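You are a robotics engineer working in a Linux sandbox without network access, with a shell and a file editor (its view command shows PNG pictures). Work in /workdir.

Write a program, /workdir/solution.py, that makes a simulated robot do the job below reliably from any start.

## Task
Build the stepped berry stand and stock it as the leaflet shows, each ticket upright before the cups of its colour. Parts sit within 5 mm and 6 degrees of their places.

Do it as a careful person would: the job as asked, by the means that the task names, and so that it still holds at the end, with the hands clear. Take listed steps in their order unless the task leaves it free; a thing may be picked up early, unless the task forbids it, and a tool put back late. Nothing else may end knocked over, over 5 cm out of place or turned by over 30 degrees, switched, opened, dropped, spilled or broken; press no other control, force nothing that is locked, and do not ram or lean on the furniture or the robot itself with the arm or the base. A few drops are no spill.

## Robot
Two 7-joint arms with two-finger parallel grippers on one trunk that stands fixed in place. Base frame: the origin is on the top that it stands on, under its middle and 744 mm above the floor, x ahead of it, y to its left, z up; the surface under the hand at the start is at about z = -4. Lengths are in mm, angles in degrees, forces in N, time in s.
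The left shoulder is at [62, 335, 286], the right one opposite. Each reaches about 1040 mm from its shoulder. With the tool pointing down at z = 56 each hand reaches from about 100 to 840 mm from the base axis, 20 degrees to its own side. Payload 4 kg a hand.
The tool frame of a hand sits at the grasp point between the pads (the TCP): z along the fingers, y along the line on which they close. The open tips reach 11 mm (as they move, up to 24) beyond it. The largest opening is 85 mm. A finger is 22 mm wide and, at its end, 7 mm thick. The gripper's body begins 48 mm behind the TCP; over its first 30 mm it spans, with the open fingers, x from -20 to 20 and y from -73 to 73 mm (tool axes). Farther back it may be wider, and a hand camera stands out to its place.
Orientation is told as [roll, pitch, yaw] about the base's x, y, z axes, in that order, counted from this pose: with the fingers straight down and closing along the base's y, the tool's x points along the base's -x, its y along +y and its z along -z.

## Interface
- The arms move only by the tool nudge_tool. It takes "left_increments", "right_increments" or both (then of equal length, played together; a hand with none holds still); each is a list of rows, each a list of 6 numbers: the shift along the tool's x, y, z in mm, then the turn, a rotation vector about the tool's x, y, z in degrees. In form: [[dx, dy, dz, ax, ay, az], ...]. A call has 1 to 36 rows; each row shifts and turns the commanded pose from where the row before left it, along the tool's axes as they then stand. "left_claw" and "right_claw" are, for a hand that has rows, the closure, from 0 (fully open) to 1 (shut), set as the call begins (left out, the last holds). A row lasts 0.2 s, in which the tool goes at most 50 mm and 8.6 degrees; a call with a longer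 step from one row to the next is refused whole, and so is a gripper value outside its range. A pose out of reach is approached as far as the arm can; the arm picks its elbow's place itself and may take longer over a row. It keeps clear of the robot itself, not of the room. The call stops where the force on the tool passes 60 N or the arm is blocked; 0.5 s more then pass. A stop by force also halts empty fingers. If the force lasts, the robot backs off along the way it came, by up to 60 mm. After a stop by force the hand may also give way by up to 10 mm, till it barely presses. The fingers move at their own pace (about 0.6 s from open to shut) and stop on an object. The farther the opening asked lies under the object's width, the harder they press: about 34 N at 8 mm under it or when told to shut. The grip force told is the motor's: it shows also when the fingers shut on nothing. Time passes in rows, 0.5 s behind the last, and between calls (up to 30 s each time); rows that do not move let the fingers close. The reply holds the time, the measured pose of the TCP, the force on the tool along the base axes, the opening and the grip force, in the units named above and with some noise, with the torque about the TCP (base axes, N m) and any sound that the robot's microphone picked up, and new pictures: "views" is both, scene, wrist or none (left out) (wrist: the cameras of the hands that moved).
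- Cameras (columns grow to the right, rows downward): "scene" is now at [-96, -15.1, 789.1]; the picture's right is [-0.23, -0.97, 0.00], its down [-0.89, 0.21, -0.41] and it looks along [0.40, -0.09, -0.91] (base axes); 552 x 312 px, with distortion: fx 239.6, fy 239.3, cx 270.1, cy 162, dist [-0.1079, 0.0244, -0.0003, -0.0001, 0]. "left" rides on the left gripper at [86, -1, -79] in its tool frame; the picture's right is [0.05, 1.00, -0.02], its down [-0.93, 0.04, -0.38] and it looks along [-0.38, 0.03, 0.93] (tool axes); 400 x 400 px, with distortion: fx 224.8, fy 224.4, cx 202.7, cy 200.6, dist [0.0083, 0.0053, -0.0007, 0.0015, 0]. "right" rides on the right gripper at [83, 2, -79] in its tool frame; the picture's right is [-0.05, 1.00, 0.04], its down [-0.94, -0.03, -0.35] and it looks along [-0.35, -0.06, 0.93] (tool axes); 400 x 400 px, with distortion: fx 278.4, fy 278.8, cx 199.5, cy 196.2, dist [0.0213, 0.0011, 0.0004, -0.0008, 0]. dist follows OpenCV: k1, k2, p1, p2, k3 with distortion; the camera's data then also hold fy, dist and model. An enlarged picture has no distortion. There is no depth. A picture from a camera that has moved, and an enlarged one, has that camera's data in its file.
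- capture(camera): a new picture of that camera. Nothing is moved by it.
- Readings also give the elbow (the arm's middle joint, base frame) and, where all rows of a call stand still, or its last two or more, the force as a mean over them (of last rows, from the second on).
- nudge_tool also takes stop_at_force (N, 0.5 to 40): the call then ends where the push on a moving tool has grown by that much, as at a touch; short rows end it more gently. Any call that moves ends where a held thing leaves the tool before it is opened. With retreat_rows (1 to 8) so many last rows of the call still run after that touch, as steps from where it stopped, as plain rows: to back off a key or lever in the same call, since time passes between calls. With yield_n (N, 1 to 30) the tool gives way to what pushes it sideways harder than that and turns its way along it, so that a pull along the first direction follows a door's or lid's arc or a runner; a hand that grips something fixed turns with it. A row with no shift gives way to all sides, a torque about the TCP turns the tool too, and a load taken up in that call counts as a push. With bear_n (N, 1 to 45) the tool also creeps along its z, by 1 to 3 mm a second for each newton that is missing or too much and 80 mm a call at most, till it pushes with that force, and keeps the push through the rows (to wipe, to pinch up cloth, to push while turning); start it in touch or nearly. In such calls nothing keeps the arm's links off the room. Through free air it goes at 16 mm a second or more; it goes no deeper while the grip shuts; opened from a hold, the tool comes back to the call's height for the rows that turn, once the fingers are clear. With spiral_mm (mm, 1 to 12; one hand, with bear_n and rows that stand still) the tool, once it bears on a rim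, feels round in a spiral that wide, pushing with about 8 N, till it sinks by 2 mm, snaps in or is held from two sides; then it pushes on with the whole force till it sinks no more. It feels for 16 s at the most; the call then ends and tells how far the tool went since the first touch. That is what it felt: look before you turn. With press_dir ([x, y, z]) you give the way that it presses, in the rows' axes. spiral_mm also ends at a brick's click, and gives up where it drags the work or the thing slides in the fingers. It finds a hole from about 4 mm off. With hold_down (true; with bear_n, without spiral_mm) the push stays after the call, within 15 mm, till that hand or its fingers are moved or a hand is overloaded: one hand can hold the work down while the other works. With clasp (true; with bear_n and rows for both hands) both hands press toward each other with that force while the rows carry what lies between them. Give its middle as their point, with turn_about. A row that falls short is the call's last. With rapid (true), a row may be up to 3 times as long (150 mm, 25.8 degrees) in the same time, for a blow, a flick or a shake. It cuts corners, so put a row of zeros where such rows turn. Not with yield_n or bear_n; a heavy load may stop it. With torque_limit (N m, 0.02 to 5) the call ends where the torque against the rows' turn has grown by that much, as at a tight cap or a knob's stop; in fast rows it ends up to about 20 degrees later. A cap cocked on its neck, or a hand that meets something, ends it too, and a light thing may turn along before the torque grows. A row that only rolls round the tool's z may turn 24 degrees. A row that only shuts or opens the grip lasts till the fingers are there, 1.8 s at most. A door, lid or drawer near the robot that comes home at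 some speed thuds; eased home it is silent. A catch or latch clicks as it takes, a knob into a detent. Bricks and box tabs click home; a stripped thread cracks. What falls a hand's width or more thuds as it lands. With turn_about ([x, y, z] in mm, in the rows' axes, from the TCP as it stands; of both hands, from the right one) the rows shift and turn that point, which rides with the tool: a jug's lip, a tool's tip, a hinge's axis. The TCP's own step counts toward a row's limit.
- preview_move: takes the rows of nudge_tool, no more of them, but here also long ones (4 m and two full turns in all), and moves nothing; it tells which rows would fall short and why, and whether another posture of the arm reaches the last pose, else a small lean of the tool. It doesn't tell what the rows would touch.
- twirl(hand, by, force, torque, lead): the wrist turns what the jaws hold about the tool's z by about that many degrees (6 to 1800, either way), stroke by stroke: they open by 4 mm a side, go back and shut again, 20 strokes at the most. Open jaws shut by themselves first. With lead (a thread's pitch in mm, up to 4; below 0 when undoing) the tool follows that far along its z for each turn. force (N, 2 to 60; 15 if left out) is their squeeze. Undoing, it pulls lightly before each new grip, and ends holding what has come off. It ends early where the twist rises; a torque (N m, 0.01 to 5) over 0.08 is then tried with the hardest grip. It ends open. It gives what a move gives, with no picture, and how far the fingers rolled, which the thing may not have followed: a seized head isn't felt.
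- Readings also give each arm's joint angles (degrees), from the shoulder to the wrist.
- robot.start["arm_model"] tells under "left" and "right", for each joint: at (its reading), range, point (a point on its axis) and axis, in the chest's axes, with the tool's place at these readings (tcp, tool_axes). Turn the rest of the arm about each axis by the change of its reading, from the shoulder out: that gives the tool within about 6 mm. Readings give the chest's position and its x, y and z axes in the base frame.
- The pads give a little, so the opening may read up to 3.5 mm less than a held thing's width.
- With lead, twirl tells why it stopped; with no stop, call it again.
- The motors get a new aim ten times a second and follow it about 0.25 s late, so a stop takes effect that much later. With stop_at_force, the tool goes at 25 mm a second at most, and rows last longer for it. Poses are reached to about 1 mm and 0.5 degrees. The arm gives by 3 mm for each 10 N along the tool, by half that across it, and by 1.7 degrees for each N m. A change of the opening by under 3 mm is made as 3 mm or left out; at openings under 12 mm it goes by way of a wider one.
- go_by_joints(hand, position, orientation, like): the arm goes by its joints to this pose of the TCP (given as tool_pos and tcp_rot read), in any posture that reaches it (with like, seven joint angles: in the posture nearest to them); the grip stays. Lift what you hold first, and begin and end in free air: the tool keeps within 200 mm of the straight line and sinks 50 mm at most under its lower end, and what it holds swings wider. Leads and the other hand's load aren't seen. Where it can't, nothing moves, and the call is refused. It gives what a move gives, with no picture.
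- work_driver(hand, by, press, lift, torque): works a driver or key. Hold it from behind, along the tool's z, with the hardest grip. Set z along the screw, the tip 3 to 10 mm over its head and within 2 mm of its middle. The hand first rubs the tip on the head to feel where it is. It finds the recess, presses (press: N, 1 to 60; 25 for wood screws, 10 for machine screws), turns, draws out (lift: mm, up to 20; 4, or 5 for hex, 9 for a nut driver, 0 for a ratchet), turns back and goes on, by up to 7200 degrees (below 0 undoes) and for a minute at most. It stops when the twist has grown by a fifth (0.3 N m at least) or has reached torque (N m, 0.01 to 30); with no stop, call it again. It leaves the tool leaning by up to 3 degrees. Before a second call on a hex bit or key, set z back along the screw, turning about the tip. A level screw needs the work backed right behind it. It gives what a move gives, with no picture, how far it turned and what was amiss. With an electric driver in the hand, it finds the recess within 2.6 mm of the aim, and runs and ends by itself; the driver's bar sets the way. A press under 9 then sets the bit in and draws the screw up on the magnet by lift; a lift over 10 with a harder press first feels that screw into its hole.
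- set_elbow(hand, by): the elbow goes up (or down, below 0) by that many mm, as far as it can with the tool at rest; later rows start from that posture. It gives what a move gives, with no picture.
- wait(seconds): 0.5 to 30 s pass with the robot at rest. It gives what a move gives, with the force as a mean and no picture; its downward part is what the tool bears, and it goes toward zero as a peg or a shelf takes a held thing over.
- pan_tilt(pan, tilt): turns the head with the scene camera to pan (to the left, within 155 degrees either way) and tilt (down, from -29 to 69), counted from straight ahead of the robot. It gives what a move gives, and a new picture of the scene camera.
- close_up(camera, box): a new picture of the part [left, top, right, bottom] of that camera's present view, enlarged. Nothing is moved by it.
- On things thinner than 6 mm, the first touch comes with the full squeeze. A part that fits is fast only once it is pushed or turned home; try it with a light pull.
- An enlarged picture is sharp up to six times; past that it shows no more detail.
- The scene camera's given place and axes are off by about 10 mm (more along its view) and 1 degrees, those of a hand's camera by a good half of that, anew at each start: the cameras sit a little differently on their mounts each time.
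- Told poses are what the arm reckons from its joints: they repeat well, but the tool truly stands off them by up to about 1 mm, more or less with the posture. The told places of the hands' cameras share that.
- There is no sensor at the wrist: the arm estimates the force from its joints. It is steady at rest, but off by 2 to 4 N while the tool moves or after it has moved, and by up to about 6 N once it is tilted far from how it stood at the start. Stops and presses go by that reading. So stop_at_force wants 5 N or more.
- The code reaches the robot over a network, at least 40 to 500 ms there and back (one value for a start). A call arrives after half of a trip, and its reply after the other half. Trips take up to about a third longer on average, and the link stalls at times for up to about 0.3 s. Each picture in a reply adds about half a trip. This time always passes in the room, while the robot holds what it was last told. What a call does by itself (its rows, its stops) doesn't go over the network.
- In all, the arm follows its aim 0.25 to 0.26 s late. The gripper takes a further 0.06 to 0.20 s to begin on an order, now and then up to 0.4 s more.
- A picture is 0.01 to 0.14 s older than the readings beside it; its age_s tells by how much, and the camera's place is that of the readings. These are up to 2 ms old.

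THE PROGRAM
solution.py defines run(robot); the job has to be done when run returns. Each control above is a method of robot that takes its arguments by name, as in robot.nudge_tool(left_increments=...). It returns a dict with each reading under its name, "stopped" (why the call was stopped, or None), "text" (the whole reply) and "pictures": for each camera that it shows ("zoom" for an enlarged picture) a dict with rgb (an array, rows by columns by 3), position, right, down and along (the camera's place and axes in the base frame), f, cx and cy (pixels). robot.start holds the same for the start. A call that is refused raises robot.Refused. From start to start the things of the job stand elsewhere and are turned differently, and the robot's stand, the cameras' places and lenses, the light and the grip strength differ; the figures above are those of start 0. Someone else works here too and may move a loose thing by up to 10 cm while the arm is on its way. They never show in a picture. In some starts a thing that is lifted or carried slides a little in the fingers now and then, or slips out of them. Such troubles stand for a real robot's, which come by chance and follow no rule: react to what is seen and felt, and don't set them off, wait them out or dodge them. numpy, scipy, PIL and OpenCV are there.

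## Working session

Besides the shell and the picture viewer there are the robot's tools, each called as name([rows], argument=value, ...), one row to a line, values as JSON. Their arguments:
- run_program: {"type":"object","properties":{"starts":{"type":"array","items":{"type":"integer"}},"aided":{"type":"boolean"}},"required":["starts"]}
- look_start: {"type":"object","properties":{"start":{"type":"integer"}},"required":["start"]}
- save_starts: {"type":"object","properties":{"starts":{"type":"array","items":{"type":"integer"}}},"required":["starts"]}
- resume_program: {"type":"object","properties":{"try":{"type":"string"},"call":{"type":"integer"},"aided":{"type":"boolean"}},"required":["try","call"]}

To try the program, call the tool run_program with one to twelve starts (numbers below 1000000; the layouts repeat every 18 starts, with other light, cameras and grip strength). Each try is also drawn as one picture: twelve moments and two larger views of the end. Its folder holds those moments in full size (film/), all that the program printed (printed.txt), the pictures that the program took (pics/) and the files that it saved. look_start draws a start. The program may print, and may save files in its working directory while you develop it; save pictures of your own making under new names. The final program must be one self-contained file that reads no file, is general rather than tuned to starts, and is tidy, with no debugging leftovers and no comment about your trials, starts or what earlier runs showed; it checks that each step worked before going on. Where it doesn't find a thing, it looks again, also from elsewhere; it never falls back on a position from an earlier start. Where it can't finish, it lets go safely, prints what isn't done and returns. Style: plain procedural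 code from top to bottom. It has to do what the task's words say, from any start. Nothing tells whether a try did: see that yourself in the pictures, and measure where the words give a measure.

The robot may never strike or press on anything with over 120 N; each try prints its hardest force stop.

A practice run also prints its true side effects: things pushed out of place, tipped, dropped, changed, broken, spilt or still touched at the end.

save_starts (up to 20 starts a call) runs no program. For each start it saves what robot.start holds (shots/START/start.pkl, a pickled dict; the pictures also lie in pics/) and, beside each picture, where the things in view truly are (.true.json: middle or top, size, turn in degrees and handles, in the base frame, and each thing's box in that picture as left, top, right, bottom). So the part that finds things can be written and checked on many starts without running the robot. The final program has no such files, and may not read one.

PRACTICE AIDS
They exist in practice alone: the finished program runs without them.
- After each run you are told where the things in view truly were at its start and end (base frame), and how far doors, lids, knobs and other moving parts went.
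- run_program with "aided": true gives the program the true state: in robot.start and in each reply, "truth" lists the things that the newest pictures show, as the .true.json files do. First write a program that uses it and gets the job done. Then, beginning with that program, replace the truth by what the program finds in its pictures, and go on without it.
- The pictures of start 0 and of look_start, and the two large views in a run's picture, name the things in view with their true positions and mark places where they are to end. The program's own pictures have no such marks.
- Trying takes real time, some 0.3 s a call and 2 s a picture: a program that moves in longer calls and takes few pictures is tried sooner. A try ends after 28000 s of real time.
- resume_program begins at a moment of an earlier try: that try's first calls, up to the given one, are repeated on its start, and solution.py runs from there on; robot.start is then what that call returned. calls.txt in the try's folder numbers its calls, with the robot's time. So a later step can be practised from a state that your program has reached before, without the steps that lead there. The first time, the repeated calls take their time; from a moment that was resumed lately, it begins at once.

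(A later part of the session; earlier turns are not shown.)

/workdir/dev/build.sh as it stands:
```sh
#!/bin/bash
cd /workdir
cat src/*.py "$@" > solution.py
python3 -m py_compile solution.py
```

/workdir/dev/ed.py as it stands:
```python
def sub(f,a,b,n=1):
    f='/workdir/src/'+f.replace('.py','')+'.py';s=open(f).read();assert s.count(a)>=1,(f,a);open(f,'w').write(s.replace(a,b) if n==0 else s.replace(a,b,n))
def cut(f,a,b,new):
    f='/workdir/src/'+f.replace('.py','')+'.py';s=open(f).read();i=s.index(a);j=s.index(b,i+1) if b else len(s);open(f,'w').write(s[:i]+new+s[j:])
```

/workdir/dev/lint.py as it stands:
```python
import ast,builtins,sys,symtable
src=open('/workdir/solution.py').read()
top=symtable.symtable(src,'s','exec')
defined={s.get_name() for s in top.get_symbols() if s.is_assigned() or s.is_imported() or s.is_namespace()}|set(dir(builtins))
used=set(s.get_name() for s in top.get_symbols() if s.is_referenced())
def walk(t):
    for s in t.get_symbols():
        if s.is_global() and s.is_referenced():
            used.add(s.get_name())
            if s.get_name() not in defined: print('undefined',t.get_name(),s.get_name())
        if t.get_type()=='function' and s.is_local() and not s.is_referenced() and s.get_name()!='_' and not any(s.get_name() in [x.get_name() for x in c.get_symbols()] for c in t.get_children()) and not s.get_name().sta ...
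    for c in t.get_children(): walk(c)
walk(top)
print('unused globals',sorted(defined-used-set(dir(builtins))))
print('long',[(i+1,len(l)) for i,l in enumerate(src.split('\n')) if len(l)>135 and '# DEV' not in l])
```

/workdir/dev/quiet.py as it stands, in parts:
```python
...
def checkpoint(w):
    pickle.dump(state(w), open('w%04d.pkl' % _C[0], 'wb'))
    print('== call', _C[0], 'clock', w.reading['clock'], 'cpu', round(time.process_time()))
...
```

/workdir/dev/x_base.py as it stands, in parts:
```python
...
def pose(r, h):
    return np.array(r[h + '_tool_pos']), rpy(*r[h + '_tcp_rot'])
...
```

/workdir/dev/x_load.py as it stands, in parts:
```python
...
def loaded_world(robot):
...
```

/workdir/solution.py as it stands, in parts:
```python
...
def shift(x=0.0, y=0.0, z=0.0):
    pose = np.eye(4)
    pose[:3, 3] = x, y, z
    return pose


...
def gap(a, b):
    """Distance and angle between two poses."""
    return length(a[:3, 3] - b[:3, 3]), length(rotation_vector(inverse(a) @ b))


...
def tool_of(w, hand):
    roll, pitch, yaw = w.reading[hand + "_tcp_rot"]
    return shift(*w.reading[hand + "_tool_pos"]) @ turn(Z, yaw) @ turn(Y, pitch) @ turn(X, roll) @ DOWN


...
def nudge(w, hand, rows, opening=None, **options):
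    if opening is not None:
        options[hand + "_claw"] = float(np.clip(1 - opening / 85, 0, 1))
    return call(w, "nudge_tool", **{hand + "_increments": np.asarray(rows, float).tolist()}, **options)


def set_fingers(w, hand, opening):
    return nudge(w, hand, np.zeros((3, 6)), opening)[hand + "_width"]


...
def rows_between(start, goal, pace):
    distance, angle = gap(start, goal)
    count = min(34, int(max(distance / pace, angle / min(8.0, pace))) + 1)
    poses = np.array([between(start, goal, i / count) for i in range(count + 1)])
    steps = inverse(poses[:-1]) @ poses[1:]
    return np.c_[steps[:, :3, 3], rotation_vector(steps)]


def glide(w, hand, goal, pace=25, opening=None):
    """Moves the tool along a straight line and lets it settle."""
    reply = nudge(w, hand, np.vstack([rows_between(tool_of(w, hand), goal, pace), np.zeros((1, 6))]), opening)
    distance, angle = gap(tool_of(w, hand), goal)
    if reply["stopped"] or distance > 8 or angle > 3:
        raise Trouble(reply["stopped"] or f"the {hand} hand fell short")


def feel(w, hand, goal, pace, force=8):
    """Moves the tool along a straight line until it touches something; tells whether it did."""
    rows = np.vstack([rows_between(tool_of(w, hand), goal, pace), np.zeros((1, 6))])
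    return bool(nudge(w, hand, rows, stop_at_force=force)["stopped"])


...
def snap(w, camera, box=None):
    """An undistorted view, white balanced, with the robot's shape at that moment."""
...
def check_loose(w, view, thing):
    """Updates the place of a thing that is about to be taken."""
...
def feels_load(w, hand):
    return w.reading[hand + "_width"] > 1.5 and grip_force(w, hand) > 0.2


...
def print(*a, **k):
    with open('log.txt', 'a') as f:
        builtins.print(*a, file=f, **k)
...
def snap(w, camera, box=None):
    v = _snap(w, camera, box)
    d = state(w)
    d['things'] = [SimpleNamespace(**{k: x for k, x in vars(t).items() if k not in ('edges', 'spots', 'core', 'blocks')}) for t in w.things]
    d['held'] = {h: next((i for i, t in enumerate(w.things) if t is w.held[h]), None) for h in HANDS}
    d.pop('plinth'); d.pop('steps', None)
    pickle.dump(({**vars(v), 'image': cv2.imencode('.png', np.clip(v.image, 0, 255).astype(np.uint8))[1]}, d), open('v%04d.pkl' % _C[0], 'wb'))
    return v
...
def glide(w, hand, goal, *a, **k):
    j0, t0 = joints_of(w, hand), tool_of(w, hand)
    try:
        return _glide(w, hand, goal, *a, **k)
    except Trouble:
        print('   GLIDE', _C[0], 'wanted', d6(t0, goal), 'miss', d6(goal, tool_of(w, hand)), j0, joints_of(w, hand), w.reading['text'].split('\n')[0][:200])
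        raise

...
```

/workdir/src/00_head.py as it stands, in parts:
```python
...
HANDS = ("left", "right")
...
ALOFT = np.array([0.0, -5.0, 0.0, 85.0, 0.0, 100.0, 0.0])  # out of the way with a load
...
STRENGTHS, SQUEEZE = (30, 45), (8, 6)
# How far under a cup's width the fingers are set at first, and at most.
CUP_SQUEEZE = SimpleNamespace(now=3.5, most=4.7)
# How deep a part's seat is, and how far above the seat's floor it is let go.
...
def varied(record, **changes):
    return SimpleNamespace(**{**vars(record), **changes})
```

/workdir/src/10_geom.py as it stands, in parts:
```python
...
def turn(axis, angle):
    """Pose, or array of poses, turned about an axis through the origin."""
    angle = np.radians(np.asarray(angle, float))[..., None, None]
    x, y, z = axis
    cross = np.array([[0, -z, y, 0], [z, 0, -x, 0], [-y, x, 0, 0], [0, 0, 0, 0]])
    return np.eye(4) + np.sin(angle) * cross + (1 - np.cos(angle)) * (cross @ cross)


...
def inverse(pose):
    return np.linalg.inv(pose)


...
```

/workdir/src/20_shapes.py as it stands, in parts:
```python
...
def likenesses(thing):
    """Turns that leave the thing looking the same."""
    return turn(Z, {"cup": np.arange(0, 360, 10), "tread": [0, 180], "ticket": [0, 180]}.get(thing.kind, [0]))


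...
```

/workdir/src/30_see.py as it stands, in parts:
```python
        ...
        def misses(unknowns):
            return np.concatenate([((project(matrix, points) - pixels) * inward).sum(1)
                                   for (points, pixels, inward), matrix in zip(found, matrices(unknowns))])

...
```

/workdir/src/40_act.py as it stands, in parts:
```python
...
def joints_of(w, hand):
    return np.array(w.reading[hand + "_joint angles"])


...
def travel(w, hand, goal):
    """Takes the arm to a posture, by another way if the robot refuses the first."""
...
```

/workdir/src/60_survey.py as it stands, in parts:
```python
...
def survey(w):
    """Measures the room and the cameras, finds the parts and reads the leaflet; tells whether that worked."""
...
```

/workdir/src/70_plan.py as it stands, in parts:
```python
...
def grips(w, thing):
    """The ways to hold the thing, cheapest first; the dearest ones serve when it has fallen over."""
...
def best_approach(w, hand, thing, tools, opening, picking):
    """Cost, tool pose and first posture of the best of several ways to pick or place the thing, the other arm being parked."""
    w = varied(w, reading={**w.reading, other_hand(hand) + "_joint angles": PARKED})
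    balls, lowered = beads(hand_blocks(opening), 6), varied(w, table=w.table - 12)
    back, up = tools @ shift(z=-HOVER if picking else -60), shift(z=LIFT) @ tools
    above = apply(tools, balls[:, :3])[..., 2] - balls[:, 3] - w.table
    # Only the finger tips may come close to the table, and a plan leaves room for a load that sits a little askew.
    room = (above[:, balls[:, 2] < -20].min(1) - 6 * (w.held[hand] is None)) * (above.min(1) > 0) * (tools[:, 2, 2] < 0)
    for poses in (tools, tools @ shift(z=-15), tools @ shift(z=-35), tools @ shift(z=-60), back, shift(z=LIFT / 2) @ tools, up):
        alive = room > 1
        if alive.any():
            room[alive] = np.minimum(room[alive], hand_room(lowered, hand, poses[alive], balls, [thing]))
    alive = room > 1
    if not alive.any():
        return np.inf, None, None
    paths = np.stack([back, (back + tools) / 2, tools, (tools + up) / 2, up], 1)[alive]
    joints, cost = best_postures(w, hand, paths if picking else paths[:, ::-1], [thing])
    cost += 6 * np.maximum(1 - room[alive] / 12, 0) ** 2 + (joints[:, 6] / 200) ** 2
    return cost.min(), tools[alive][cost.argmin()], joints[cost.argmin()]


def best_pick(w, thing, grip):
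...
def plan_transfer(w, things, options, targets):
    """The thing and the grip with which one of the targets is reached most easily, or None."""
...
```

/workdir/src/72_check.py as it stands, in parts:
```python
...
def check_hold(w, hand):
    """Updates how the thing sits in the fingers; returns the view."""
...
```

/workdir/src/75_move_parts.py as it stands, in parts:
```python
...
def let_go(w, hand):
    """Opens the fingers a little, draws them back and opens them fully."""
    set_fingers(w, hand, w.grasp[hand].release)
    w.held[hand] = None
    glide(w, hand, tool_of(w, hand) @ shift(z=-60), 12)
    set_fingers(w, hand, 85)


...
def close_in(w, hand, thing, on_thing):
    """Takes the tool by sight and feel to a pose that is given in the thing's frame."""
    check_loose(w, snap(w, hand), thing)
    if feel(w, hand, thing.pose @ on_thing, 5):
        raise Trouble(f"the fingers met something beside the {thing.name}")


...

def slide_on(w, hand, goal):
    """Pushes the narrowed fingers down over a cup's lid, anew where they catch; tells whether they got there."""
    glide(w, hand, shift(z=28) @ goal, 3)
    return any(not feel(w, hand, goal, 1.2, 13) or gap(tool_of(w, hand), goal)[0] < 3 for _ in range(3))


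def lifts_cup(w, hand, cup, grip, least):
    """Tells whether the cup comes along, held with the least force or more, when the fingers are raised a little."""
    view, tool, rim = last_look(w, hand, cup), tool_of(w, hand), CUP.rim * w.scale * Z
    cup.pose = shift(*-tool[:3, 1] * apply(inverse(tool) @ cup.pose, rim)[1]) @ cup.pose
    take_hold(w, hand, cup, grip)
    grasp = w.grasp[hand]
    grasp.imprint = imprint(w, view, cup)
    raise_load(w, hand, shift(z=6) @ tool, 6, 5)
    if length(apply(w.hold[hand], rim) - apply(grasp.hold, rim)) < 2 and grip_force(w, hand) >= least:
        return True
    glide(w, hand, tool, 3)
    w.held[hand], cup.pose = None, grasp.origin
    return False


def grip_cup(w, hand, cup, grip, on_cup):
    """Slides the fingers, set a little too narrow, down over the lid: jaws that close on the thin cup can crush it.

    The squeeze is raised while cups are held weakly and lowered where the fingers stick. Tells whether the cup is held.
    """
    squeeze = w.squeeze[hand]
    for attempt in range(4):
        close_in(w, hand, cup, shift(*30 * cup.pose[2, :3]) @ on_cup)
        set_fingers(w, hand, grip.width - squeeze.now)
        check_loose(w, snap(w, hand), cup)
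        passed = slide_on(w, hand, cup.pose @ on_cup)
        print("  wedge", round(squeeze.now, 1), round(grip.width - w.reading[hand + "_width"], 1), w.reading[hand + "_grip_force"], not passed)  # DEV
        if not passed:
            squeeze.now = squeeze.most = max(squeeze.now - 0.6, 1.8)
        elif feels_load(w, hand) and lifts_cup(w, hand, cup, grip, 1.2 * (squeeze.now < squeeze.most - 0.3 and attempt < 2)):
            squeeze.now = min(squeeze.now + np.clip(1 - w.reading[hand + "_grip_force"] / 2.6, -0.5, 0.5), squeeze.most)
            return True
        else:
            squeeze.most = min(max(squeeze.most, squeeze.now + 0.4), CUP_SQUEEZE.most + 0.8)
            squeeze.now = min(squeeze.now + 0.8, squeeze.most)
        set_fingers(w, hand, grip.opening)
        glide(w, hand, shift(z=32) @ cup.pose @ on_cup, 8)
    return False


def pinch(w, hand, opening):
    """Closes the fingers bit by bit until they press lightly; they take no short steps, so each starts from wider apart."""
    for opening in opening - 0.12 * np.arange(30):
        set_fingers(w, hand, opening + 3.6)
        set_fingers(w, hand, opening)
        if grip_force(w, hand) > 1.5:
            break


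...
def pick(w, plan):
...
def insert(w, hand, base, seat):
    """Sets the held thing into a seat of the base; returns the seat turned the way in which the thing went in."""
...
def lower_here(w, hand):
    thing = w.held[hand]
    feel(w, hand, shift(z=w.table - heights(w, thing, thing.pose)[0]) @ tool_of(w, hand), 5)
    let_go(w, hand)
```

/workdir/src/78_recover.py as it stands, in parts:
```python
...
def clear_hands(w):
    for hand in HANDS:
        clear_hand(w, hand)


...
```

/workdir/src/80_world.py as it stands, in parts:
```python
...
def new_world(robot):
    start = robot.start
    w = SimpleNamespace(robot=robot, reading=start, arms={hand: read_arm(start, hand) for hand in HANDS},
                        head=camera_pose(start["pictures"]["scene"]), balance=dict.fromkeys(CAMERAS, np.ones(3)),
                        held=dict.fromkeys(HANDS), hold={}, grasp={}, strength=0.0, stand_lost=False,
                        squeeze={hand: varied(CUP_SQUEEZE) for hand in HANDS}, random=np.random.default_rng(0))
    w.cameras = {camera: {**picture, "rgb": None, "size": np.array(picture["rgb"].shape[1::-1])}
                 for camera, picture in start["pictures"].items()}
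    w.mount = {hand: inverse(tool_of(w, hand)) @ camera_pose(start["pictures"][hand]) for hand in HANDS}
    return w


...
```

```bash
cd /workdir && cat src/60_survey.py; for s in 75 78 81 82 100 101 102 103 104; do echo -n "$s: "; cat runs/0{48,50}_start$s/printed.txt 2>/dev/null | grep -oE "[lr][0-9]+ n" | tr '\n' ' '; echo; done; grep -n "misses" src/*.py
```

```text
# ---------------------------------------------------------------- getting to know the table

def look_at(w, hand, point, distance, spin=None, lean=0.0):
    """A view of the point from a hand's camera, with the tool turned about as wished."""
    spins, leans = (values.ravel() for values in np.meshgrid(np.arange(-180, 180, 15), np.arange(-40, 41, 10)))
    tools = turn(Z, spins) @ turn(Y, leans) @ DOWN
    tools[:, :3, 3] = point - tools[:, :3, :3] @ apply(w.mount[hand], distance * Z)
    visit(w, hand, tools, ((leans - lean) / 15) ** 2 + (0 if spin is None else (wrap(spins - spin) / 30) ** 2))
    return snap(w, hand)


def close_views(w, point, distance, stances):
    """Views of the point from the nearer hand, for each spin (from the arm's direction) and lean that it can take up."""
    hand, views = HANDS[bool(point[1] < 0)], []
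    facing = bearing(*(point - w.arms[hand].shoulder)[:2]) + 180
    for spin, lean in stances:
        try:
            travel(w, other_hand(hand), PARKED)
            views.append(look_at(w, hand, point, distance, None if spin is None else facing + spin, lean))
        except Trouble as trouble:
            print(f"One view is left out: {trouble}.")
            back_off(w, hand)
    return views


def plinth_views(w, hand):
    """Views of the plinth from several sides and at several slants."""
    middle = w.plinth.pose[:3, 3]
    facing = bearing(*(middle - w.arms[hand].shoulder)[:2]) + 180
    views = []
    for spin, lean, distance, aside in ((-90, -15, 390, 0), (-45, 20, 330, 0), (0, 0, 460, 110), (0, 0, 290, 0), (0, 0, 400, -110),
                                        (45, 20, 400, 0), (90, -15, 340, 0)):
        try:
            views.append(look_at(w, hand, middle + apply(turn(Z, facing), aside * Y), distance, facing + spin, lean))
        except Trouble as trouble:
            print(f"One view of the plinth is left out: {trouble}.")
            back_off(w, hand)
    if len(views) < 3:
        raise Trouble(f"the {hand} camera could not be calibrated")
    table = np.median([table_colour(w, view) for view in views], 0)
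    w.balance[hand] = w.balance[hand] * table.mean() / table
    return views


def calibrate(w, views):
    """Fits the cameras' mountings together with the plinth's place, height and size."""
    spread = np.r_[np.tile([6, 6, 6, 0.6, 0.6, 0.6, 0.3], 2), 10, 10, 15, 1, 1, 1, 0.3, 15, 15, 8, 1.5, 0.04]
    pose, scale, total = w.plinth.pose, w.scale, np.zeros(len(spread))

    def placed(v):
        return pose @ twist([*v[21:24], 0, 0, v[24]])

    def matrices(v):
        return [lens(view, v[7 * CAMERAS.index(view.camera):]) @ sized(placed(v), scale * (1 + v[25])) for view in views]

    for reaches in ([30, 24, 18, 12, 8, 5], [5, 3, 2, 2, 2]):
        sights = [(view, visible_edges(w, view, w.plinth, w.plinth.pose)) for view in views]
        total, doubt, shares = fit(sights, matrices, spread, reaches, total)
        w.correction = dict(zip(CAMERAS, total[:21].reshape(3, 7)))
        w.plinth.pose, w.scale = placed(total), scale * (1 + total[25])
    w.table = w.plinth.pose[2, 3]
    print("calibrated", w.correction, doubt, shares, w.plinth.pose[:3, 3], yaw_of(w.plinth.pose), w.scale * 288)  # DEV
    if shares.min() < 0.5 or shares.mean() < 0.75:
        raise Trouble("the views of the plinth do not agree")


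def patrol(w, view, near):
    """Points from which to look the table over: first those near the given one and hidden in the scene view."""
    points = apply(w.top.frame, grid(np.add(w.top.low, [100, 120]), w.top.high, 240, 0))
    points = points[~hidden(points, eye_of(w, view), w.room["leaflet"], 0)]
    shown = [open_to(w, view, point + circle(0, 0, 0, 80)).mean() for point in points]
    return points[np.argsort(shown + length(points - near) / 400)]


def find_parts(w, view):
    """Finds the parts in a scene view, and with the hands' cameras where that fails."""
    missing = find_missing(w, view)
    kin = [thing.pose[:3, 3] for thing in w.things if thing.pose is not None and thing.kind in " ".join(missing)]
    for point in patrol(w, view, np.mean(kin or [np.zeros(3)], 0)):
        for close in close_views(w, point, 460, [(None, 0)] if missing else []):
            missing = find_missing(w, close)
            print("looked", point, missing)  # DEV


def read_leaflet(w):
    """The colours of the three columns, left to right, from the leaflet's last panel."""
    panel = grid([LEAFLET.width * 0.16, 0], [LEAFLET.width * 0.5, LEAFLET.height * 0.32], 1, 0)
    points = apply(w.leaflet, panel)
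    for attempt in range(3):
        view, = close_views(w, points.mean(0), 300 + 60 * attempt, [(None, 0)][:attempt]) or [snap_at(w, "scene", points)]
        shown = ~hidden(points, eye_of(w, view), part_blocks(w, ()), 4)
        pixels, across = project(lens_of(w, view), points), (panel[:, 0] - panel[0, 0]).round().astype(int)
        counts = {colour: ndimage.uniform_filter1d(np.bincount(across, sample(paint_map(w, view, colour), pixels) * shown), 11)
                  for colour in COLOURS}
        order = sorted(counts, key=lambda colour: counts[colour].argmax())
        pitches = np.diff([counts[colour].argmax() for colour in order])
        print("leaflet", order, pitches, [c.max() for c in counts.values()])  # DEV
        if min(count.max() for count in counts.values()) > 12 and pitches.min() > 0.6 * pitches.max():
            return order
    raise Trouble("the leaflet could not be read")


def begin_afresh(w):
    """Nothing is known but that the robot stands on the table; the hands keep high above it."""
    w.correction, w.table, w.scale = dict.fromkeys(CAMERAS, np.zeros(7)), -4.0, 1.0
    w.room = {"unseen": block([-400, -1500, 0], [1500, 1500, 130])}
    w.plinth = new_thing("plinth")
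    w.things = [w.plinth] + [new_thing(kind) for kind in 3 * ["tread"] + 2 * ["side"]]
    w.things += [new_thing(kind, colour=colour) for kind in 3 * ["cup"] + ["ticket"] for colour in COLOURS]


def survey(w):
    """Measures the room and the cameras, finds the parts and reads the leaflet; tells whether that worked."""
    for pan, tilt in ((0, 58), (-14, 54), (14, 54), (0, 48), (0, 64)):
        begin_afresh(w)
        try:
            clear_hands(w)
            turn_head(w, pan, tilt)
            views = [balanced(w, panorama(w))]
            w.plinth.pose, w.scale = find_and_size(w, views[0], w.plinth, [100, -480], [620, 480], turn(Z, np.arange(0, 360, 4)))
            find_room(w, views[0])
            for hand in HANDS:
                w.strength = max(w.strength, nudge(w, hand, np.zeros((12, 6)), 0)[hand + "_grip_force"])
                print("strength", w.reading[hand + "_grip_force"])  # DEV
                set_fingers(w, hand, 85)
                views += plinth_views(w, hand)
                travel(w, hand, PARKED)
            calibrate(w, views)
            w.plinth.anchor = w.plinth.pose
            find_room(w, views[0])
            find_parts(w, views[0])
            w.columns = read_leaflet(w)
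            del w.room["unseen"]
            return True
        except Trouble as trouble:
            print(f"Looking again: {trouble}.")
    return False


75: 
78: r44 n l42 n l42 n l42 n 
81: r31 n r31 n r31 n r31 n 
82: r56 n r56 n l56 n r56 n 
100: r32 n r32 n l32 n r32 n 
101: r20 n r20 n r20 n r20 n 
102: r38 n r38 n r38 n r38 n 
103: r18 n r18 n r18 n r18 n 
104: r54 n r54 n r54 n r54 n 
src/20_shapes.py:152:                           anchor=pose, misses=dict.fromkeys(HANDS, 0), sunk=RACK.depth * (kind in ("side", "ticket")))
src/30_see.py:104:        def misses(unknowns):
src/30_see.py:108:        miss = misses(values)
src/30_see.py:109:        rates = np.stack([misses(values + 0.001 * step) - miss for step in np.diag(spread)], 1) / 0.001
src/70_plan.py:90:            cost = grip.cost + thing.misses[grip.hand] * w.random.uniform(1, 4)
src/75_move_parts.py:116:    thing.misses[hand] += 1
```

```bash
cd /workdir && for f in runs/0[2-5]*/log.txt; do s=$(grep "^strength" $f | awk '{printf("%s ",$2)}'); [ -n "$s" ] && echo -n "$(echo $f | cut -d/ -f2 | cut -d_ -f2): $s| "; done; echo; cat runs/048_start7[59]/printed.txt | cut -c1-300; sed -n 140,160p src/20_shapes.py
```

```text
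start1: 69.8 70.6 | start10: 34.1 35.0 | start11: 49.5 56.1 | start12: 30.0 29.6 | start3: 37.2 52.6 | start7: 43.2 38.6 | start8: 46.5 46.9 | start9: 53.6 53.6 | start10: 33.5 35.6 | start13: 31.1 31.1 | start14: 27.8 30.2 | start15: 49.4 43.0 | start16: 37.7 41.5 | start17: 46.6 47.1 | start2: 44.1 45.2 | start5: 28.5 29.9 | start7: 43.3 38.2 | start8: 46.5 46.7 | start9: 53.6 53.8 | start11: 55.8 55.9 | start12: 27.3 29.5 | start13: 33.2 32.4 | start14: 29.7 29.5 | start6: 53.4 58.1 | start8: 46.5 47.3 | start13: 31.9 31.1 | start14: 27.2 29.8 | start15: 47.6 44.8 | start4: 30.6 31.2 | start5: 28.4 30.8 | start8: 46.4 45.9 | start72: 22.1 21.3 | start73: 22.1 18.9 | start74: 53.6 59.9 | start75: 45.4 41.9 | start78: 44.2 44.3 | start79: 73.2 72.9 | start73: 18.7 | start79: 73.3 | start1: 70.0 | start3: 50.7 | start79: 73.3 | start73: 22.2 19.5 | start75: 45.4 45.3 | start78: 44.3 29.8 | start79: 73.2 73.1 | start81: 32.4 32.7 | start82: 62.7 58.3 | start100: 32.9 33.3 | start101: 20.9 21.4 | start102: 43.6 38.1 | start103: 17.8 17.4 | start104: 52.3 47.7 | 
50 43.0 43.0 | 37 43.0 43.0 | 50 43.0 43.0 | 37 43.0 43.0 | 50 43.0 43.0 | 37 43.0 43.0 | 50 43.0 43.0 | 37 43.0 43.0 | 60 43.0 43.0 | 20 43.0 43.0 | 50 43.2 43.2 | 37 43.2 43.2 | 50 43.2 43.2 | 37 43.2 43.2 | 50 43.2 43.2 | 37 43.2 43.2 | 50 43.2 43.2 | 37 43.2 43.2 | 60 43.2 43.2 | 20 43.2 43.2 | 
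    return ring_edges(oblong(0, size[1] / 2, 0, *size), BRIGHT, 12), np.array(blocks), oblong(0, size[1] / 2, 0, *np.subtract(size, 50))


def new_thing(kind, pose=None, colour=None):
    """A thing has edges to fit, spots that show its paint, a core that hides its own edges and blocks to keep clear of."""
    shape, paint = {"plinth": (plinth_shape, "wood"), "side": (side_shape, "white"), "tread": (tread_shape, "wood"),
                    "ticket": (ticket_shape, colour), "cup": (cup_shape, colour), "slot": (slot_shape, "wood"),
                    "leaflet": (leaflet_shape, "white")}[kind]
    edges, core, spots = shape(COLOURS[colour]) if colour else shape()
    blocks = np.array([rod(8 * Z, (CUP.rim + 1) * Z, CUP.rim_radius)]) if kind == "cup" else core
    return SimpleNamespace(kind=kind, colour=colour, name=f"{colour or ''} {kind}".strip(), pose=pose, edges=edges,
                           spots=spots, paint=paint, core=core, blocks=blocks, seat=None, rack=None, last_seen=None,
                           anchor=pose, misses=dict.fromkeys(HANDS, 0), sunk=RACK.depth * (kind in ("side", "ticket")))


def sized(pose, scale):
    return pose @ np.diag([scale, scale, scale, 1.0])


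def middle_of(w, thing, pose):
    return apply(sized(pose, w.scale), thing.spots.mean(0))
```

```bash
cd /workdir && cat > /tmp/e.py <<'E'
import sys; sys.path.insert(0, 'dev')
from ed import *
cut('src/75_move_parts.py', 'def slide_on(', 'def lifts_cup(', '''def squeeze_cup(w, hand, cup, on_cup, opening):
    """Gets the fingers onto a cup's rim at that opening; tells whether they got there without catching on it.

    Strong jaws can crush the thin cup as they close, so these are narrowed first and then slid down over it.
    """
    close_in(w, hand, cup, shift(*30 * cup.pose[2, :3]) @ on_cup)
    if w.strength < CRUSHING:
        close_in(w, hand, cup, on_cup)
        for spare in (3.7, 0):
            set_fingers(w, hand, opening + spare)
        return True
    set_fingers(w, hand, opening)
    check_loose(w, snap(w, hand), cup)
    goal = cup.pose @ on_cup
    glide(w, hand, shift(z=26) @ goal, 3)
    caught = feel(w, hand, goal, 0.8)
    print("  slid", round(gap(tool_of(w, hand), goal)[0], 1), end="")  # DEV
    if caught and 3 < gap(tool_of(w, hand), goal)[0] < 10:
        feel(w, hand, goal, 0.8, 12)
    return gap(tool_of(w, hand), goal)[0] < 7


''')
cut('src/75_move_parts.py', 'def grip_cup(', 'def pinch(', '''def grip_cup(w, hand, cup, grip, on_cup):
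    """Grips a cup as lightly as will hold it, and keeps that squeeze for the next; tells whether the cup is held."""
    for extra in (0, 0.7):
        squeeze = min(w.squeeze[hand] + extra, CUP_SQUEEZE.most + 0.2 * min(len(cup.snags), 4))
        passed = squeeze_cup(w, hand, cup, on_cup, grip.width - squeeze)
        print("  wedge", round(squeeze, 1), round(grip.width - w.reading[hand + "_width"], 1), w.reading[hand + "_grip_force"], not passed)  # DEV
        if passed and feels_load(w, hand) and lifts_cup(w, hand, cup, grip, 1.3 - 0.25 * len(cup.snags)):
            squeeze += np.clip(1 - w.reading[hand + "_grip_force"] / 2.6, -0.4, 0.4)
            w.squeeze[hand] = np.clip(squeeze, CUP_SQUEEZE.least, CUP_SQUEEZE.most)
            return True
        if passed:
            w.squeeze[hand] = squeeze
            set_fingers(w, hand, grip.opening)
        else:
            nudge(w, hand, rows_between(tool_of(w, hand), shift(z=2) @ tool_of(w, hand), 3), grip.opening)
        glide(w, hand, shift(z=32) @ cup.pose @ on_cup, 8)
        if not passed or squeeze > CUP_SQUEEZE.most - 0.3:
            break
    cup.snags.append(tool_of(w, hand)[:3, 1])
    return False


''')
sub('src/00_head.py', '''# How far under a cup's width the fingers are set at first, and at most.
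CUP_SQUEEZE = SimpleNamespace(now=3.5, most=4.7)''', '''# How far under a cup's width the fingers are set, and the strength from which on they must not close on a cup.
CUP_SQUEEZE, CRUSHING = SimpleNamespace(first=3.5, least=3.0, most=4.7), 46''')
sub('src/80_world.py', 'squeeze={hand: varied(CUP_SQUEEZE) for hand in HANDS}', 'squeeze=dict.fromkeys(HANDS, CUP_SQUEEZE.first)')
sub('src/20_shapes.py', 'anchor=pose, misses=dict.fromkeys(HANDS, 0), sunk', 'anchor=pose, misses=dict.fromkeys(HANDS, 0), snags=[], sunk')
sub('src/70_plan.py', '''(joints[:, 6] / 200) ** 2
''', '''(joints[:, 6] / 200) ** 2
    for across in thing.snags if picking else ():  # lines along which the fingers have failed to grip it
        cost += 6 * (tools[alive, :3, 1] @ across) ** 8
''')
sub('src/60_survey.py', '''                w.strength = max(w.strength, nudge(w, hand, np.zeros((12, 6)), 0)[hand + "_grip_force"])
                print("strength", w.reading[hand + "_grip_force"])  # DEV
                set_fingers(w, hand, 85)
''', '''                measure_strength(w, hand)
''')
sub('src/60_survey.py', 'def begin_afresh(', '''def measure_strength(w, hand):
    """Shuts the empty fingers a few times; the highest force counts."""
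    for opening in (20, 20, 85):
        w.strength = max(w.strength, nudge(w, hand, np.zeros((8, 6)), 0)[hand + "_grip_force"])
        print("strength", w.reading[hand + "_grip_force"])  # DEV
        set_fingers(w, hand, opening)


def begin_afresh(''')
E
python3 /tmp/e.py; cat dev/x2.py | head -30; grep -n "def likenesses" -A8 src/*.py; tail -n 30 runs/049_start1/solution.py
```

```text
def run(robot):
    w = resumed(robot, '023_start15', 902)
    clear_hands(w)
    print('DONE', build(w))
src/20_shapes.py:177:def likenesses(thing):
src/20_shapes.py-178-    """Turns that leave the thing looking the same."""
src/20_shapes.py-179-    return turn(Z, {"cup": np.arange(0, 360, 10), "tread": [0, 180], "ticket": [0, 180]}.get(thing.kind, [0]))
src/20_shapes.py-180-
src/20_shapes.py-181-
src/20_shapes.py-182-def misfit(thing, pose, target):
src/20_shapes.py-183-    """Distance and angle of a thing from the target, its likenesses allowed for."""
src/20_shapes.py-184-    distance, angle = min(gap(pose, target @ likeness) for likeness in likenesses(thing))
src/20_shapes.py-185-    return distance, tilt_of(inverse(target) @ pose) if thing.kind == "cup" else angle
            glide(w, hand, shift(z=30) @ shift(*cup.pose[:3, 3]) @ rel, 10, g.width + 12)
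            yield i, hand, cup, rel
        except Trouble as e:
            print('T', e)
        set_fingers(w, hand, g.width + 12); back_off(w, hand)
def oval(w, hand, cup):
    v = snap(w, hand); tool = tool_of(w, hand)
    pose = shift(*locate(w, v, cup, [3, 3, .3, .1, .1, .01])[0][:3, 3]) @ turn(Z, bearing(*tool[:2, 1]) - 90)
    e = visible_edges(w, v, cup, pose); M = lens_of(w, v) @ sized(pose, w.scale)
    x, _, s = fit([(v, e)], lambda p: [M @ shift(p[0], p[1]) @ np.diag([1 - p[2] / 47.4, 1 - p[3] / 47.4, 1, 1])], [3, 3, 1, 5], [8, 6, 4, 3, 2, 2])
    cup.pose = pose @ shift(x[0], x[1])
    return round(x[3], 1), round(s[0], 2)
def run(robot):
    w = loaded_world(robot); W = 47.4 * w.scale; P = builtins.print
    for i, hand, cup, rel in each_cup(w, 16, (0, 12, -12) ):
        try:
            o0 = oval(w, hand, cup)[0]
            g = SimpleNamespace(width=W, release=W + SLACK, opening=W + 15)
            for k in range(4):
                print('cup', i, hand[0])
                at = shift(*cup.pose[:3, 3]) @ turn(Z, 8 * k - 12) @ rel
                if grip_cup(w, hand, cup, g, inverse(cup.pose) @ at):
                    low = w.grasp[hand].origin
                    glide(w, hand, low @ inverse(w.hold[hand]), 4)
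                    set_fingers(w, hand, W + 12); w.held[hand] = None; cup.pose = low
                    glide(w, hand, shift(z=32) @ tool_of(w, hand), 8)
                o = oval(w, hand, cup)[0]; print('oval %.1f' % (o - o0))
                if o - o0 > 2.5: break
        except Trouble as e:
            print('T', e); w.held[hand] = NoneTraceback (most recent call last):
  File "/tmp/e.py", line 3, in <module>
    cut('src/75_move_parts.py', 'def slide_on(', 'def lifts_cup(', '''def squeeze_cup(w, hand, cup, on_cup, opening):
    ~~~^^^^^^^^^^^^^^^^^^^^^^^^^^^^^^^^^^^^^^^^^^^^^^^^^^^^^^^^^^^^^^^^^^^^^^^^^^^^^^^^^^^^^^^^^^^^^^^^^^^^^^^^^^^^^^
        """Gets the fingers onto a cup's rim at that opening; tells whether they got there without catching on it.
        ^^^^^^^^^^^^^^^^^^^^^^^^^^^^^^^^^^^^^^^^^^^^^^^^^^^^^^^^^^^^^^^^^^^^^^^^^^^^^^^^^^^^^^^^^^^^^^^^^^^^^^^^^^
    ...<19 lines>...
    
    
    ''')
    ^^^^
  File "/workdir/dev/ed.py", line 4, in cut
    f='/workdir/src/'+f.replace('.py','')+'.py';s=open(f).read();i=s.index(a);j=s.index(b,i+1) if b else len(s);open(f,'w').write(s[:i]+new+s[j:])
                                                  ~~~~^^^
FileNotFoundError: [Errno 2] No such file or directory: '/workdir/src/src/75_move_parts.py'
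```

```bash
cd /workdir && sed -i "s#'src/#'#g" /tmp/e.py && python3 /tmp/e.py && cat > dev/x3.py <<'E'
def any_world(robot):
    w = loaded_world(robot)
    if w is None:
        w = new_world(robot); survey(w); checkpoint(w)
    return w
def run(robot):
    w = any_world(robot); P = builtins.print; clear_hands(w)
    cups = [t for t in w.things if t.kind == 'cup']; options = [g for g in grips(w, cups[0]) if g.cost < 3]
    good = bad = 0
    for i, cup in enumerate(cups):
        for rep in range(3):
            cup.snags = []; print('cup', i, 'x')
            for tries in range(5):
                try:
                    yaw = turn(Z, w.random.uniform(0, 180))[:3, 0]
                    plan = plan_transfer(w, [varied(cup, snags=cup.snags + [yaw])], options, cup.pose @ likenesses(cup))
                    if not plan: break
                    plan.thing = cup; hand = plan.hand
                    pick(w, plan); cup.misses[hand] = 0
                    tool = tool_of(w, hand)
                    j = joints_of(w, hand); travel(w, hand, ALOFT); travel(w, hand, j); check_hold(w, hand)
                    rest = w.grasp[hand].origin
                    glide(w, hand, shift(z=12) @ rest @ inverse(w.hold[hand]), 8)
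                    feel(w, hand, shift(z=-1) @ rest @ inverse(w.hold[hand]), 2.5)
                    let_go(w, hand); cup.pose = rest; good += 1
                    break
                except Trouble as e:
                    print('T', str(e)[4:16]); bad += 1
                    for h in HANDS:
                        if w.held[h]: lower_here(w, h)
                    clear_hands(w)
                    if cup.pose is None: break
            if cup.pose is None: break
    clear_hands(w)
    P(good, bad)
E
dev/build.sh dev/quiet.py dev/x_load.py dev/x_oval.py dev/x3.py; python3 dev/lint.py | grep undef
```

```text
(no output)
```

run_program(starts=[79,82,104,1], aided=true)

```text
start 79: the program ran to its end; ended at 3018 s after 1428 calls; force stops 0; side effects: none; picture: runs/052_start79/film.png
truly, at the start (base frame, mm): grooved plinth middle [368.0, -36.0, 8.0], turned -97.0 degrees; stepped side middle [561.0, 278.0, 58.0], turned 63.0 degrees; stepped side middle [608.0, 254.0, 58.0], turned 63.0 degrees; cup tread middle [201.0, 293.0, -3.0], turned 81.0 degrees; cup tread middle [319.0, 358.0, -3.0], turned -102.0 degrees; cup tread middle [445.0, 294.0, -3.0], turned -105.0 degrees; cranberry cup middle [177.0, -87.0, 26.0], turned 75.0 degrees; cranberry cup middle [353.0, -294.0, 26.0], turned -91.0 degrees; cranberry cup middle [265.0, -329.0, 26.0], turned 169.0 degrees; cranberry ticket middle [439.0, -354.0, 16.0], turned -99.0 degrees; blueberry cup middle [531.0, -307.0, 26.0], turned 112.0 degrees; blueberry cup middle [609.0, -430.0, 26.0], turned 5.0 degrees; blueberry cup middle [174.0, -217.0, 26.0], turned 99.0 degrees; blueberry ticket middle [427.0, -433.0, 16.0], turned 81.0 degrees; gooseberry cup middle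 [147.0, 110.0, 26.0], turned -50.0 degrees; gooseberry cup middle [154.0, -368.0, 26.0], turned 163.0 degrees
truly, at the end (base frame, mm): grooved plinth middle [368.0, -36.0, 8.0], turned -97.0 degrees; stepped side middle [561.0, 278.0, 58.0], turned 63.0 degrees; stepped side middle [608.0, 254.0, 58.0], turned 63.0 degrees; cup tread middle [201.0, 293.0, -3.0], turned 81.0 degrees; cup tread middle [319.0, 358.0, -3.0], turned -102.0 degrees; cup tread middle [445.0, 294.0, -3.0], turned -105.0 degrees; cranberry cup middle [173.0, -86.0, 26.0], turned 75.0 degrees; cranberry cup middle [350.0, -294.0, 26.0], turned -103.0 degrees; cranberry cup middle [261.0, -332.0, 26.0], turned 177.0 degrees; cranberry ticket middle [439.0, -354.0, 16.0], turned -99.0 degrees; blueberry cup middle [532.0, -306.0, 26.0], turned 118.0 degrees; blueberry cup middle [612.0, -430.0, 26.0], turned 3.0 degrees; blueberry cup middle [170.0, -221.0, 26.0], turned 103.0 degrees; blueberry ticket middle [427.0, -433.0, 16.0], turned 81.0 degrees; gooseberry cup middle [146.0, 114.0, 26.0], turned -60.0 degrees; gooseberry cup middle [154.0, -368.0, 26.0], turned 163.0 degrees
24 25

start 82: the program ran to its end; ended at 3375 s after 1816 calls; force stops 0; side effects: bs gooseberry0 broken; picture: runs/052_start82/film.png
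truly, at the start (base frame, mm): grooved plinth middle [374.0, -105.0, 16.0], turned -78.0 degrees; stepped side middle [456.0, 248.0, 64.0], turned 101.0 degrees; stepped side middle [507.0, 258.0, 64.0], turned 101.0 degrees; cup tread middle [115.0, 92.0, 5.0], turned 121.0 degrees; cup tread middle [234.0, 224.0, 5.0], turned -82.0 degrees; cup tread middle [367.0, 239.0, 5.0], turned -68.0 degrees; cranberry cup middle [451.0, -568.0, 33.0], turned -15.0 degrees; cranberry cup middle [518.0, -462.0, 33.0], turned 169.0 degrees; cranberry cup middle [606.0, -226.0, 33.0], turned 162.0 degrees; cranberry ticket middle [589.0, -383.0, 23.0], turned -79.0 degrees; blueberry cup middle [195.0, -328.0, 33.0], turned 38.0 degrees; blueberry cup middle [171.0, -253.0, 33.0], turned 73.0 degrees; blueberry cup middle [350.0, -455.0, 33.0], turned -50.0 degrees; blueberry ticket middle [574.0, -308.0, 23.0], turned 101.0 degrees; gooseberry cup middle [370.0, -334.0, 33.0], turned 168.0 degrees; gooseberry cup middle [481.0, -286.0, 33.0], turned 135.0 degrees
truly, at the end (base frame, mm): grooved plinth middle [374.0, -105.0, 16.0], turned -78.0 degrees; stepped side middle [456.0, 248.0, 64.0], turned 101.0 degrees; stepped side middle [507.0, 258.0, 64.0], turned 101.0 degrees; cup tread middle [115.0, 92.0, 5.0], turned 121.0 degrees; cup tread middle [234.0, 224.0, 5.0], turned -82.0 degrees; cup tread middle [367.0, 239.0, 5.0], turned -68.0 degrees; cranberry cup middle [451.0, -569.0, 33.0], turned -18.0 degrees; cranberry cup middle [518.0, -462.0, 33.0], turned 162.0 degrees; cranberry cup middle [605.0, -230.0, 33.0], turned 163.0 degrees; cranberry ticket middle [589.0, -383.0, 23.0], turned -79.0 degrees; blueberry cup middle [198.0, -334.0, 33.0], turned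 46.0 degrees; blueberry cup middle [170.0, -260.0, 33.0], turned 67.0 degrees; blueberry cup middle [346.0, -455.0, 33.0], turned -46.0 degrees; blueberry ticket middle [574.0, -308.0, 23.0], turned 101.0 degrees; gooseberry cup middle [372.0, -333.0, 33.0], turned 165.0 degrees; gooseberry cup middle [411.0, -292.0, 33.0], turned 132.0 degrees
19 59

start 104: the program ran to its end; ended at 2773 s after 1650 calls; force stops 0; side effects: bs cranberry0 broken; picture: runs/052_start104/film.png
truly, at the start (base frame, mm): grooved plinth middle [227.0, 125.0, 17.0], turned -5.0 degrees; stepped side middle [559.0, 425.0, 62.0], turned 76.0 degrees; stepped side middle [607.0, 413.0, 62.0], turned 76.0 degrees; cup tread middle [141.0, 432.0, 6.0], turned 2.0 degrees; cup tread middle [340.0, 444.0, 6.0], turned -98.0 degrees; cup tread middle [435.0, 375.0, 6.0], turned -105.0 degrees; cranberry cup middle [506.0, -23.0, 32.0], turned -2.0 degrees; cranberry cup middle [319.0, -313.0, 32.0], turned 157.0 degrees; cranberry cup middle [175.0, -92.0, 32.0], turned 164.0 degrees; cranberry ticket middle [427.0, -235.0, 23.0], turned -96.0 degrees; blueberry cup middle [410.0, 116.0, 32.0], turned 100.0 degrees; blueberry cup middle [184.0, -386.0, 32.0], turned -71.0 degrees; blueberry cup middle [416.0, -51.0, 32.0], turned 146.0 degrees; blueberry ticket middle [435.0, -163.0, 23.0], turned 84.0 degrees; gooseberry cup middle [261.0, -132.0, 32.0], turned 6.0 degrees; gooseberry cup middle [399.0, -423.0, 32.0], turned -131.0 degrees
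truly, at the end (base frame, mm): grooved plinth middle [227.0, 125.0, 17.0], turned -5.0 degrees; stepped side middle [559.0, 425.0, 62.0], turned 76.0 degrees; stepped side middle [607.0, 413.0, 62.0], turned 76.0 degrees; cup tread middle [141.0, 432.0, 6.0], turned 2.0 degrees; cup tread middle [340.0, 444.0, 6.0], turned -98.0 degrees; cup tread middle [435.0, 375.0, 6.0], turned -105.0 degrees; cranberry cup middle [515.0, -29.0, 32.0], turned 6.0 degrees; cranberry cup middle [317.0, -315.0, 32.0], turned 168.0 degrees; cranberry cup middle [178.0, -92.0, 32.0], turned 161.0 degrees; cranberry ticket middle [427.0, -235.0, 23.0], turned -96.0 degrees; blueberry cup middle [413.0, 118.0, 32.0], turned 101.0 degrees; blueberry cup middle [182.0, -392.0, 32.0], turned -72.0 degrees; blueberry cup middle [420.0, -51.0, 32.0], turned 150.0 degrees; blueberry ticket middle [435.0, -163.0, 23.0], turned 84.0 degrees; gooseberry cup middle [264.0, -136.0, 32.0], turned 7.0 degrees; gooseberry cup middle [401.0, -424.0, 32.0], turned -124.0 degrees
25 40

start 1: the program ran to its end; ended at 4364 s after 2414 calls; force stops 0; side effects: none; picture: runs/052_start1/film.png
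truly, at the start (base frame, mm): grooved plinth middle [323.0, -140.0, 7.0], turned 13.0 degrees; stepped side middle [459.0, 112.0, 51.0], turned 94.0 degrees; stepped side middle [506.0, 116.0, 51.0], turned 94.0 degrees; cup tread middle [131.0, 145.0, -3.0], turned -84.0 degrees; cup tread middle [270.0, 125.0, -3.0], turned -66.0 degrees; cup tread middle [366.0, 202.0, -3.0], turned -78.0 degrees; cranberry cup middle [541.0, -188.0, 22.0], turned 81.0 degrees; cranberry cup middle [433.0, -444.0, 22.0], turned 171.0 degrees; cranberry cup middle [228.0, -596.0, 22.0], turned -173.0 degrees; cranberry ticket middle [536.0, -380.0, 14.0], turned -85.0 degrees; blueberry cup middle [272.0, -333.0, 22.0], turned 169.0 degrees; blueberry cup middle [320.0, -533.0, 22.0], turned -99.0 degrees; blueberry cup middle [625.0, -427.0, 22.0], turned 10.0 degrees; blueberry ticket middle [530.0, -310.0, 14.0], turned 95.0 degrees; gooseberry cup middle [442.0, -379.0, 22.0], turned -29.0 degrees; gooseberry cup middle [282.0, -401.0, 22.0], turned 88.0 degrees
truly, at the end (base frame, mm): grooved plinth middle [323.0, -140.0, 7.0], turned 13.0 degrees; stepped side middle [459.0, 112.0, 51.0], turned 94.0 degrees; stepped side middle [506.0, 116.0, 51.0], turned 94.0 degrees; cup tread middle [131.0, 145.0, -3.0], turned -84.0 degrees; cup tread middle [270.0, 125.0, -3.0], turned -66.0 degrees; cup tread middle [366.0, 202.0, -3.0], turned -78.0 degrees; cranberry cup middle [541.0, -192.0, 22.0], turned 86.0 degrees; cranberry cup middle [432.0, -445.0, 22.0], turned 170.0 degrees; cranberry cup middle [226.0, -594.0, 22.0], turned -172.0 degrees; cranberry ticket middle [536.0, -380.0, 14.0], turned -85.0 degrees; blueberry cup middle [265.0, -337.0, 22.0], turned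 167.0 degrees; blueberry cup middle [317.0, -535.0, 22.0], turned -99.0 degrees; blueberry cup middle [621.0, -519.0, 22.0], turned 20.0 degrees; blueberry ticket middle [530.0, -310.0, 14.0], turned 95.0 degrees; gooseberry cup middle [444.0, -383.0, 22.0], turned -26.0 degrees; gooseberry cup middle [280.0, -400.0, 22.0], turned 83.0 degrees
3 120
```

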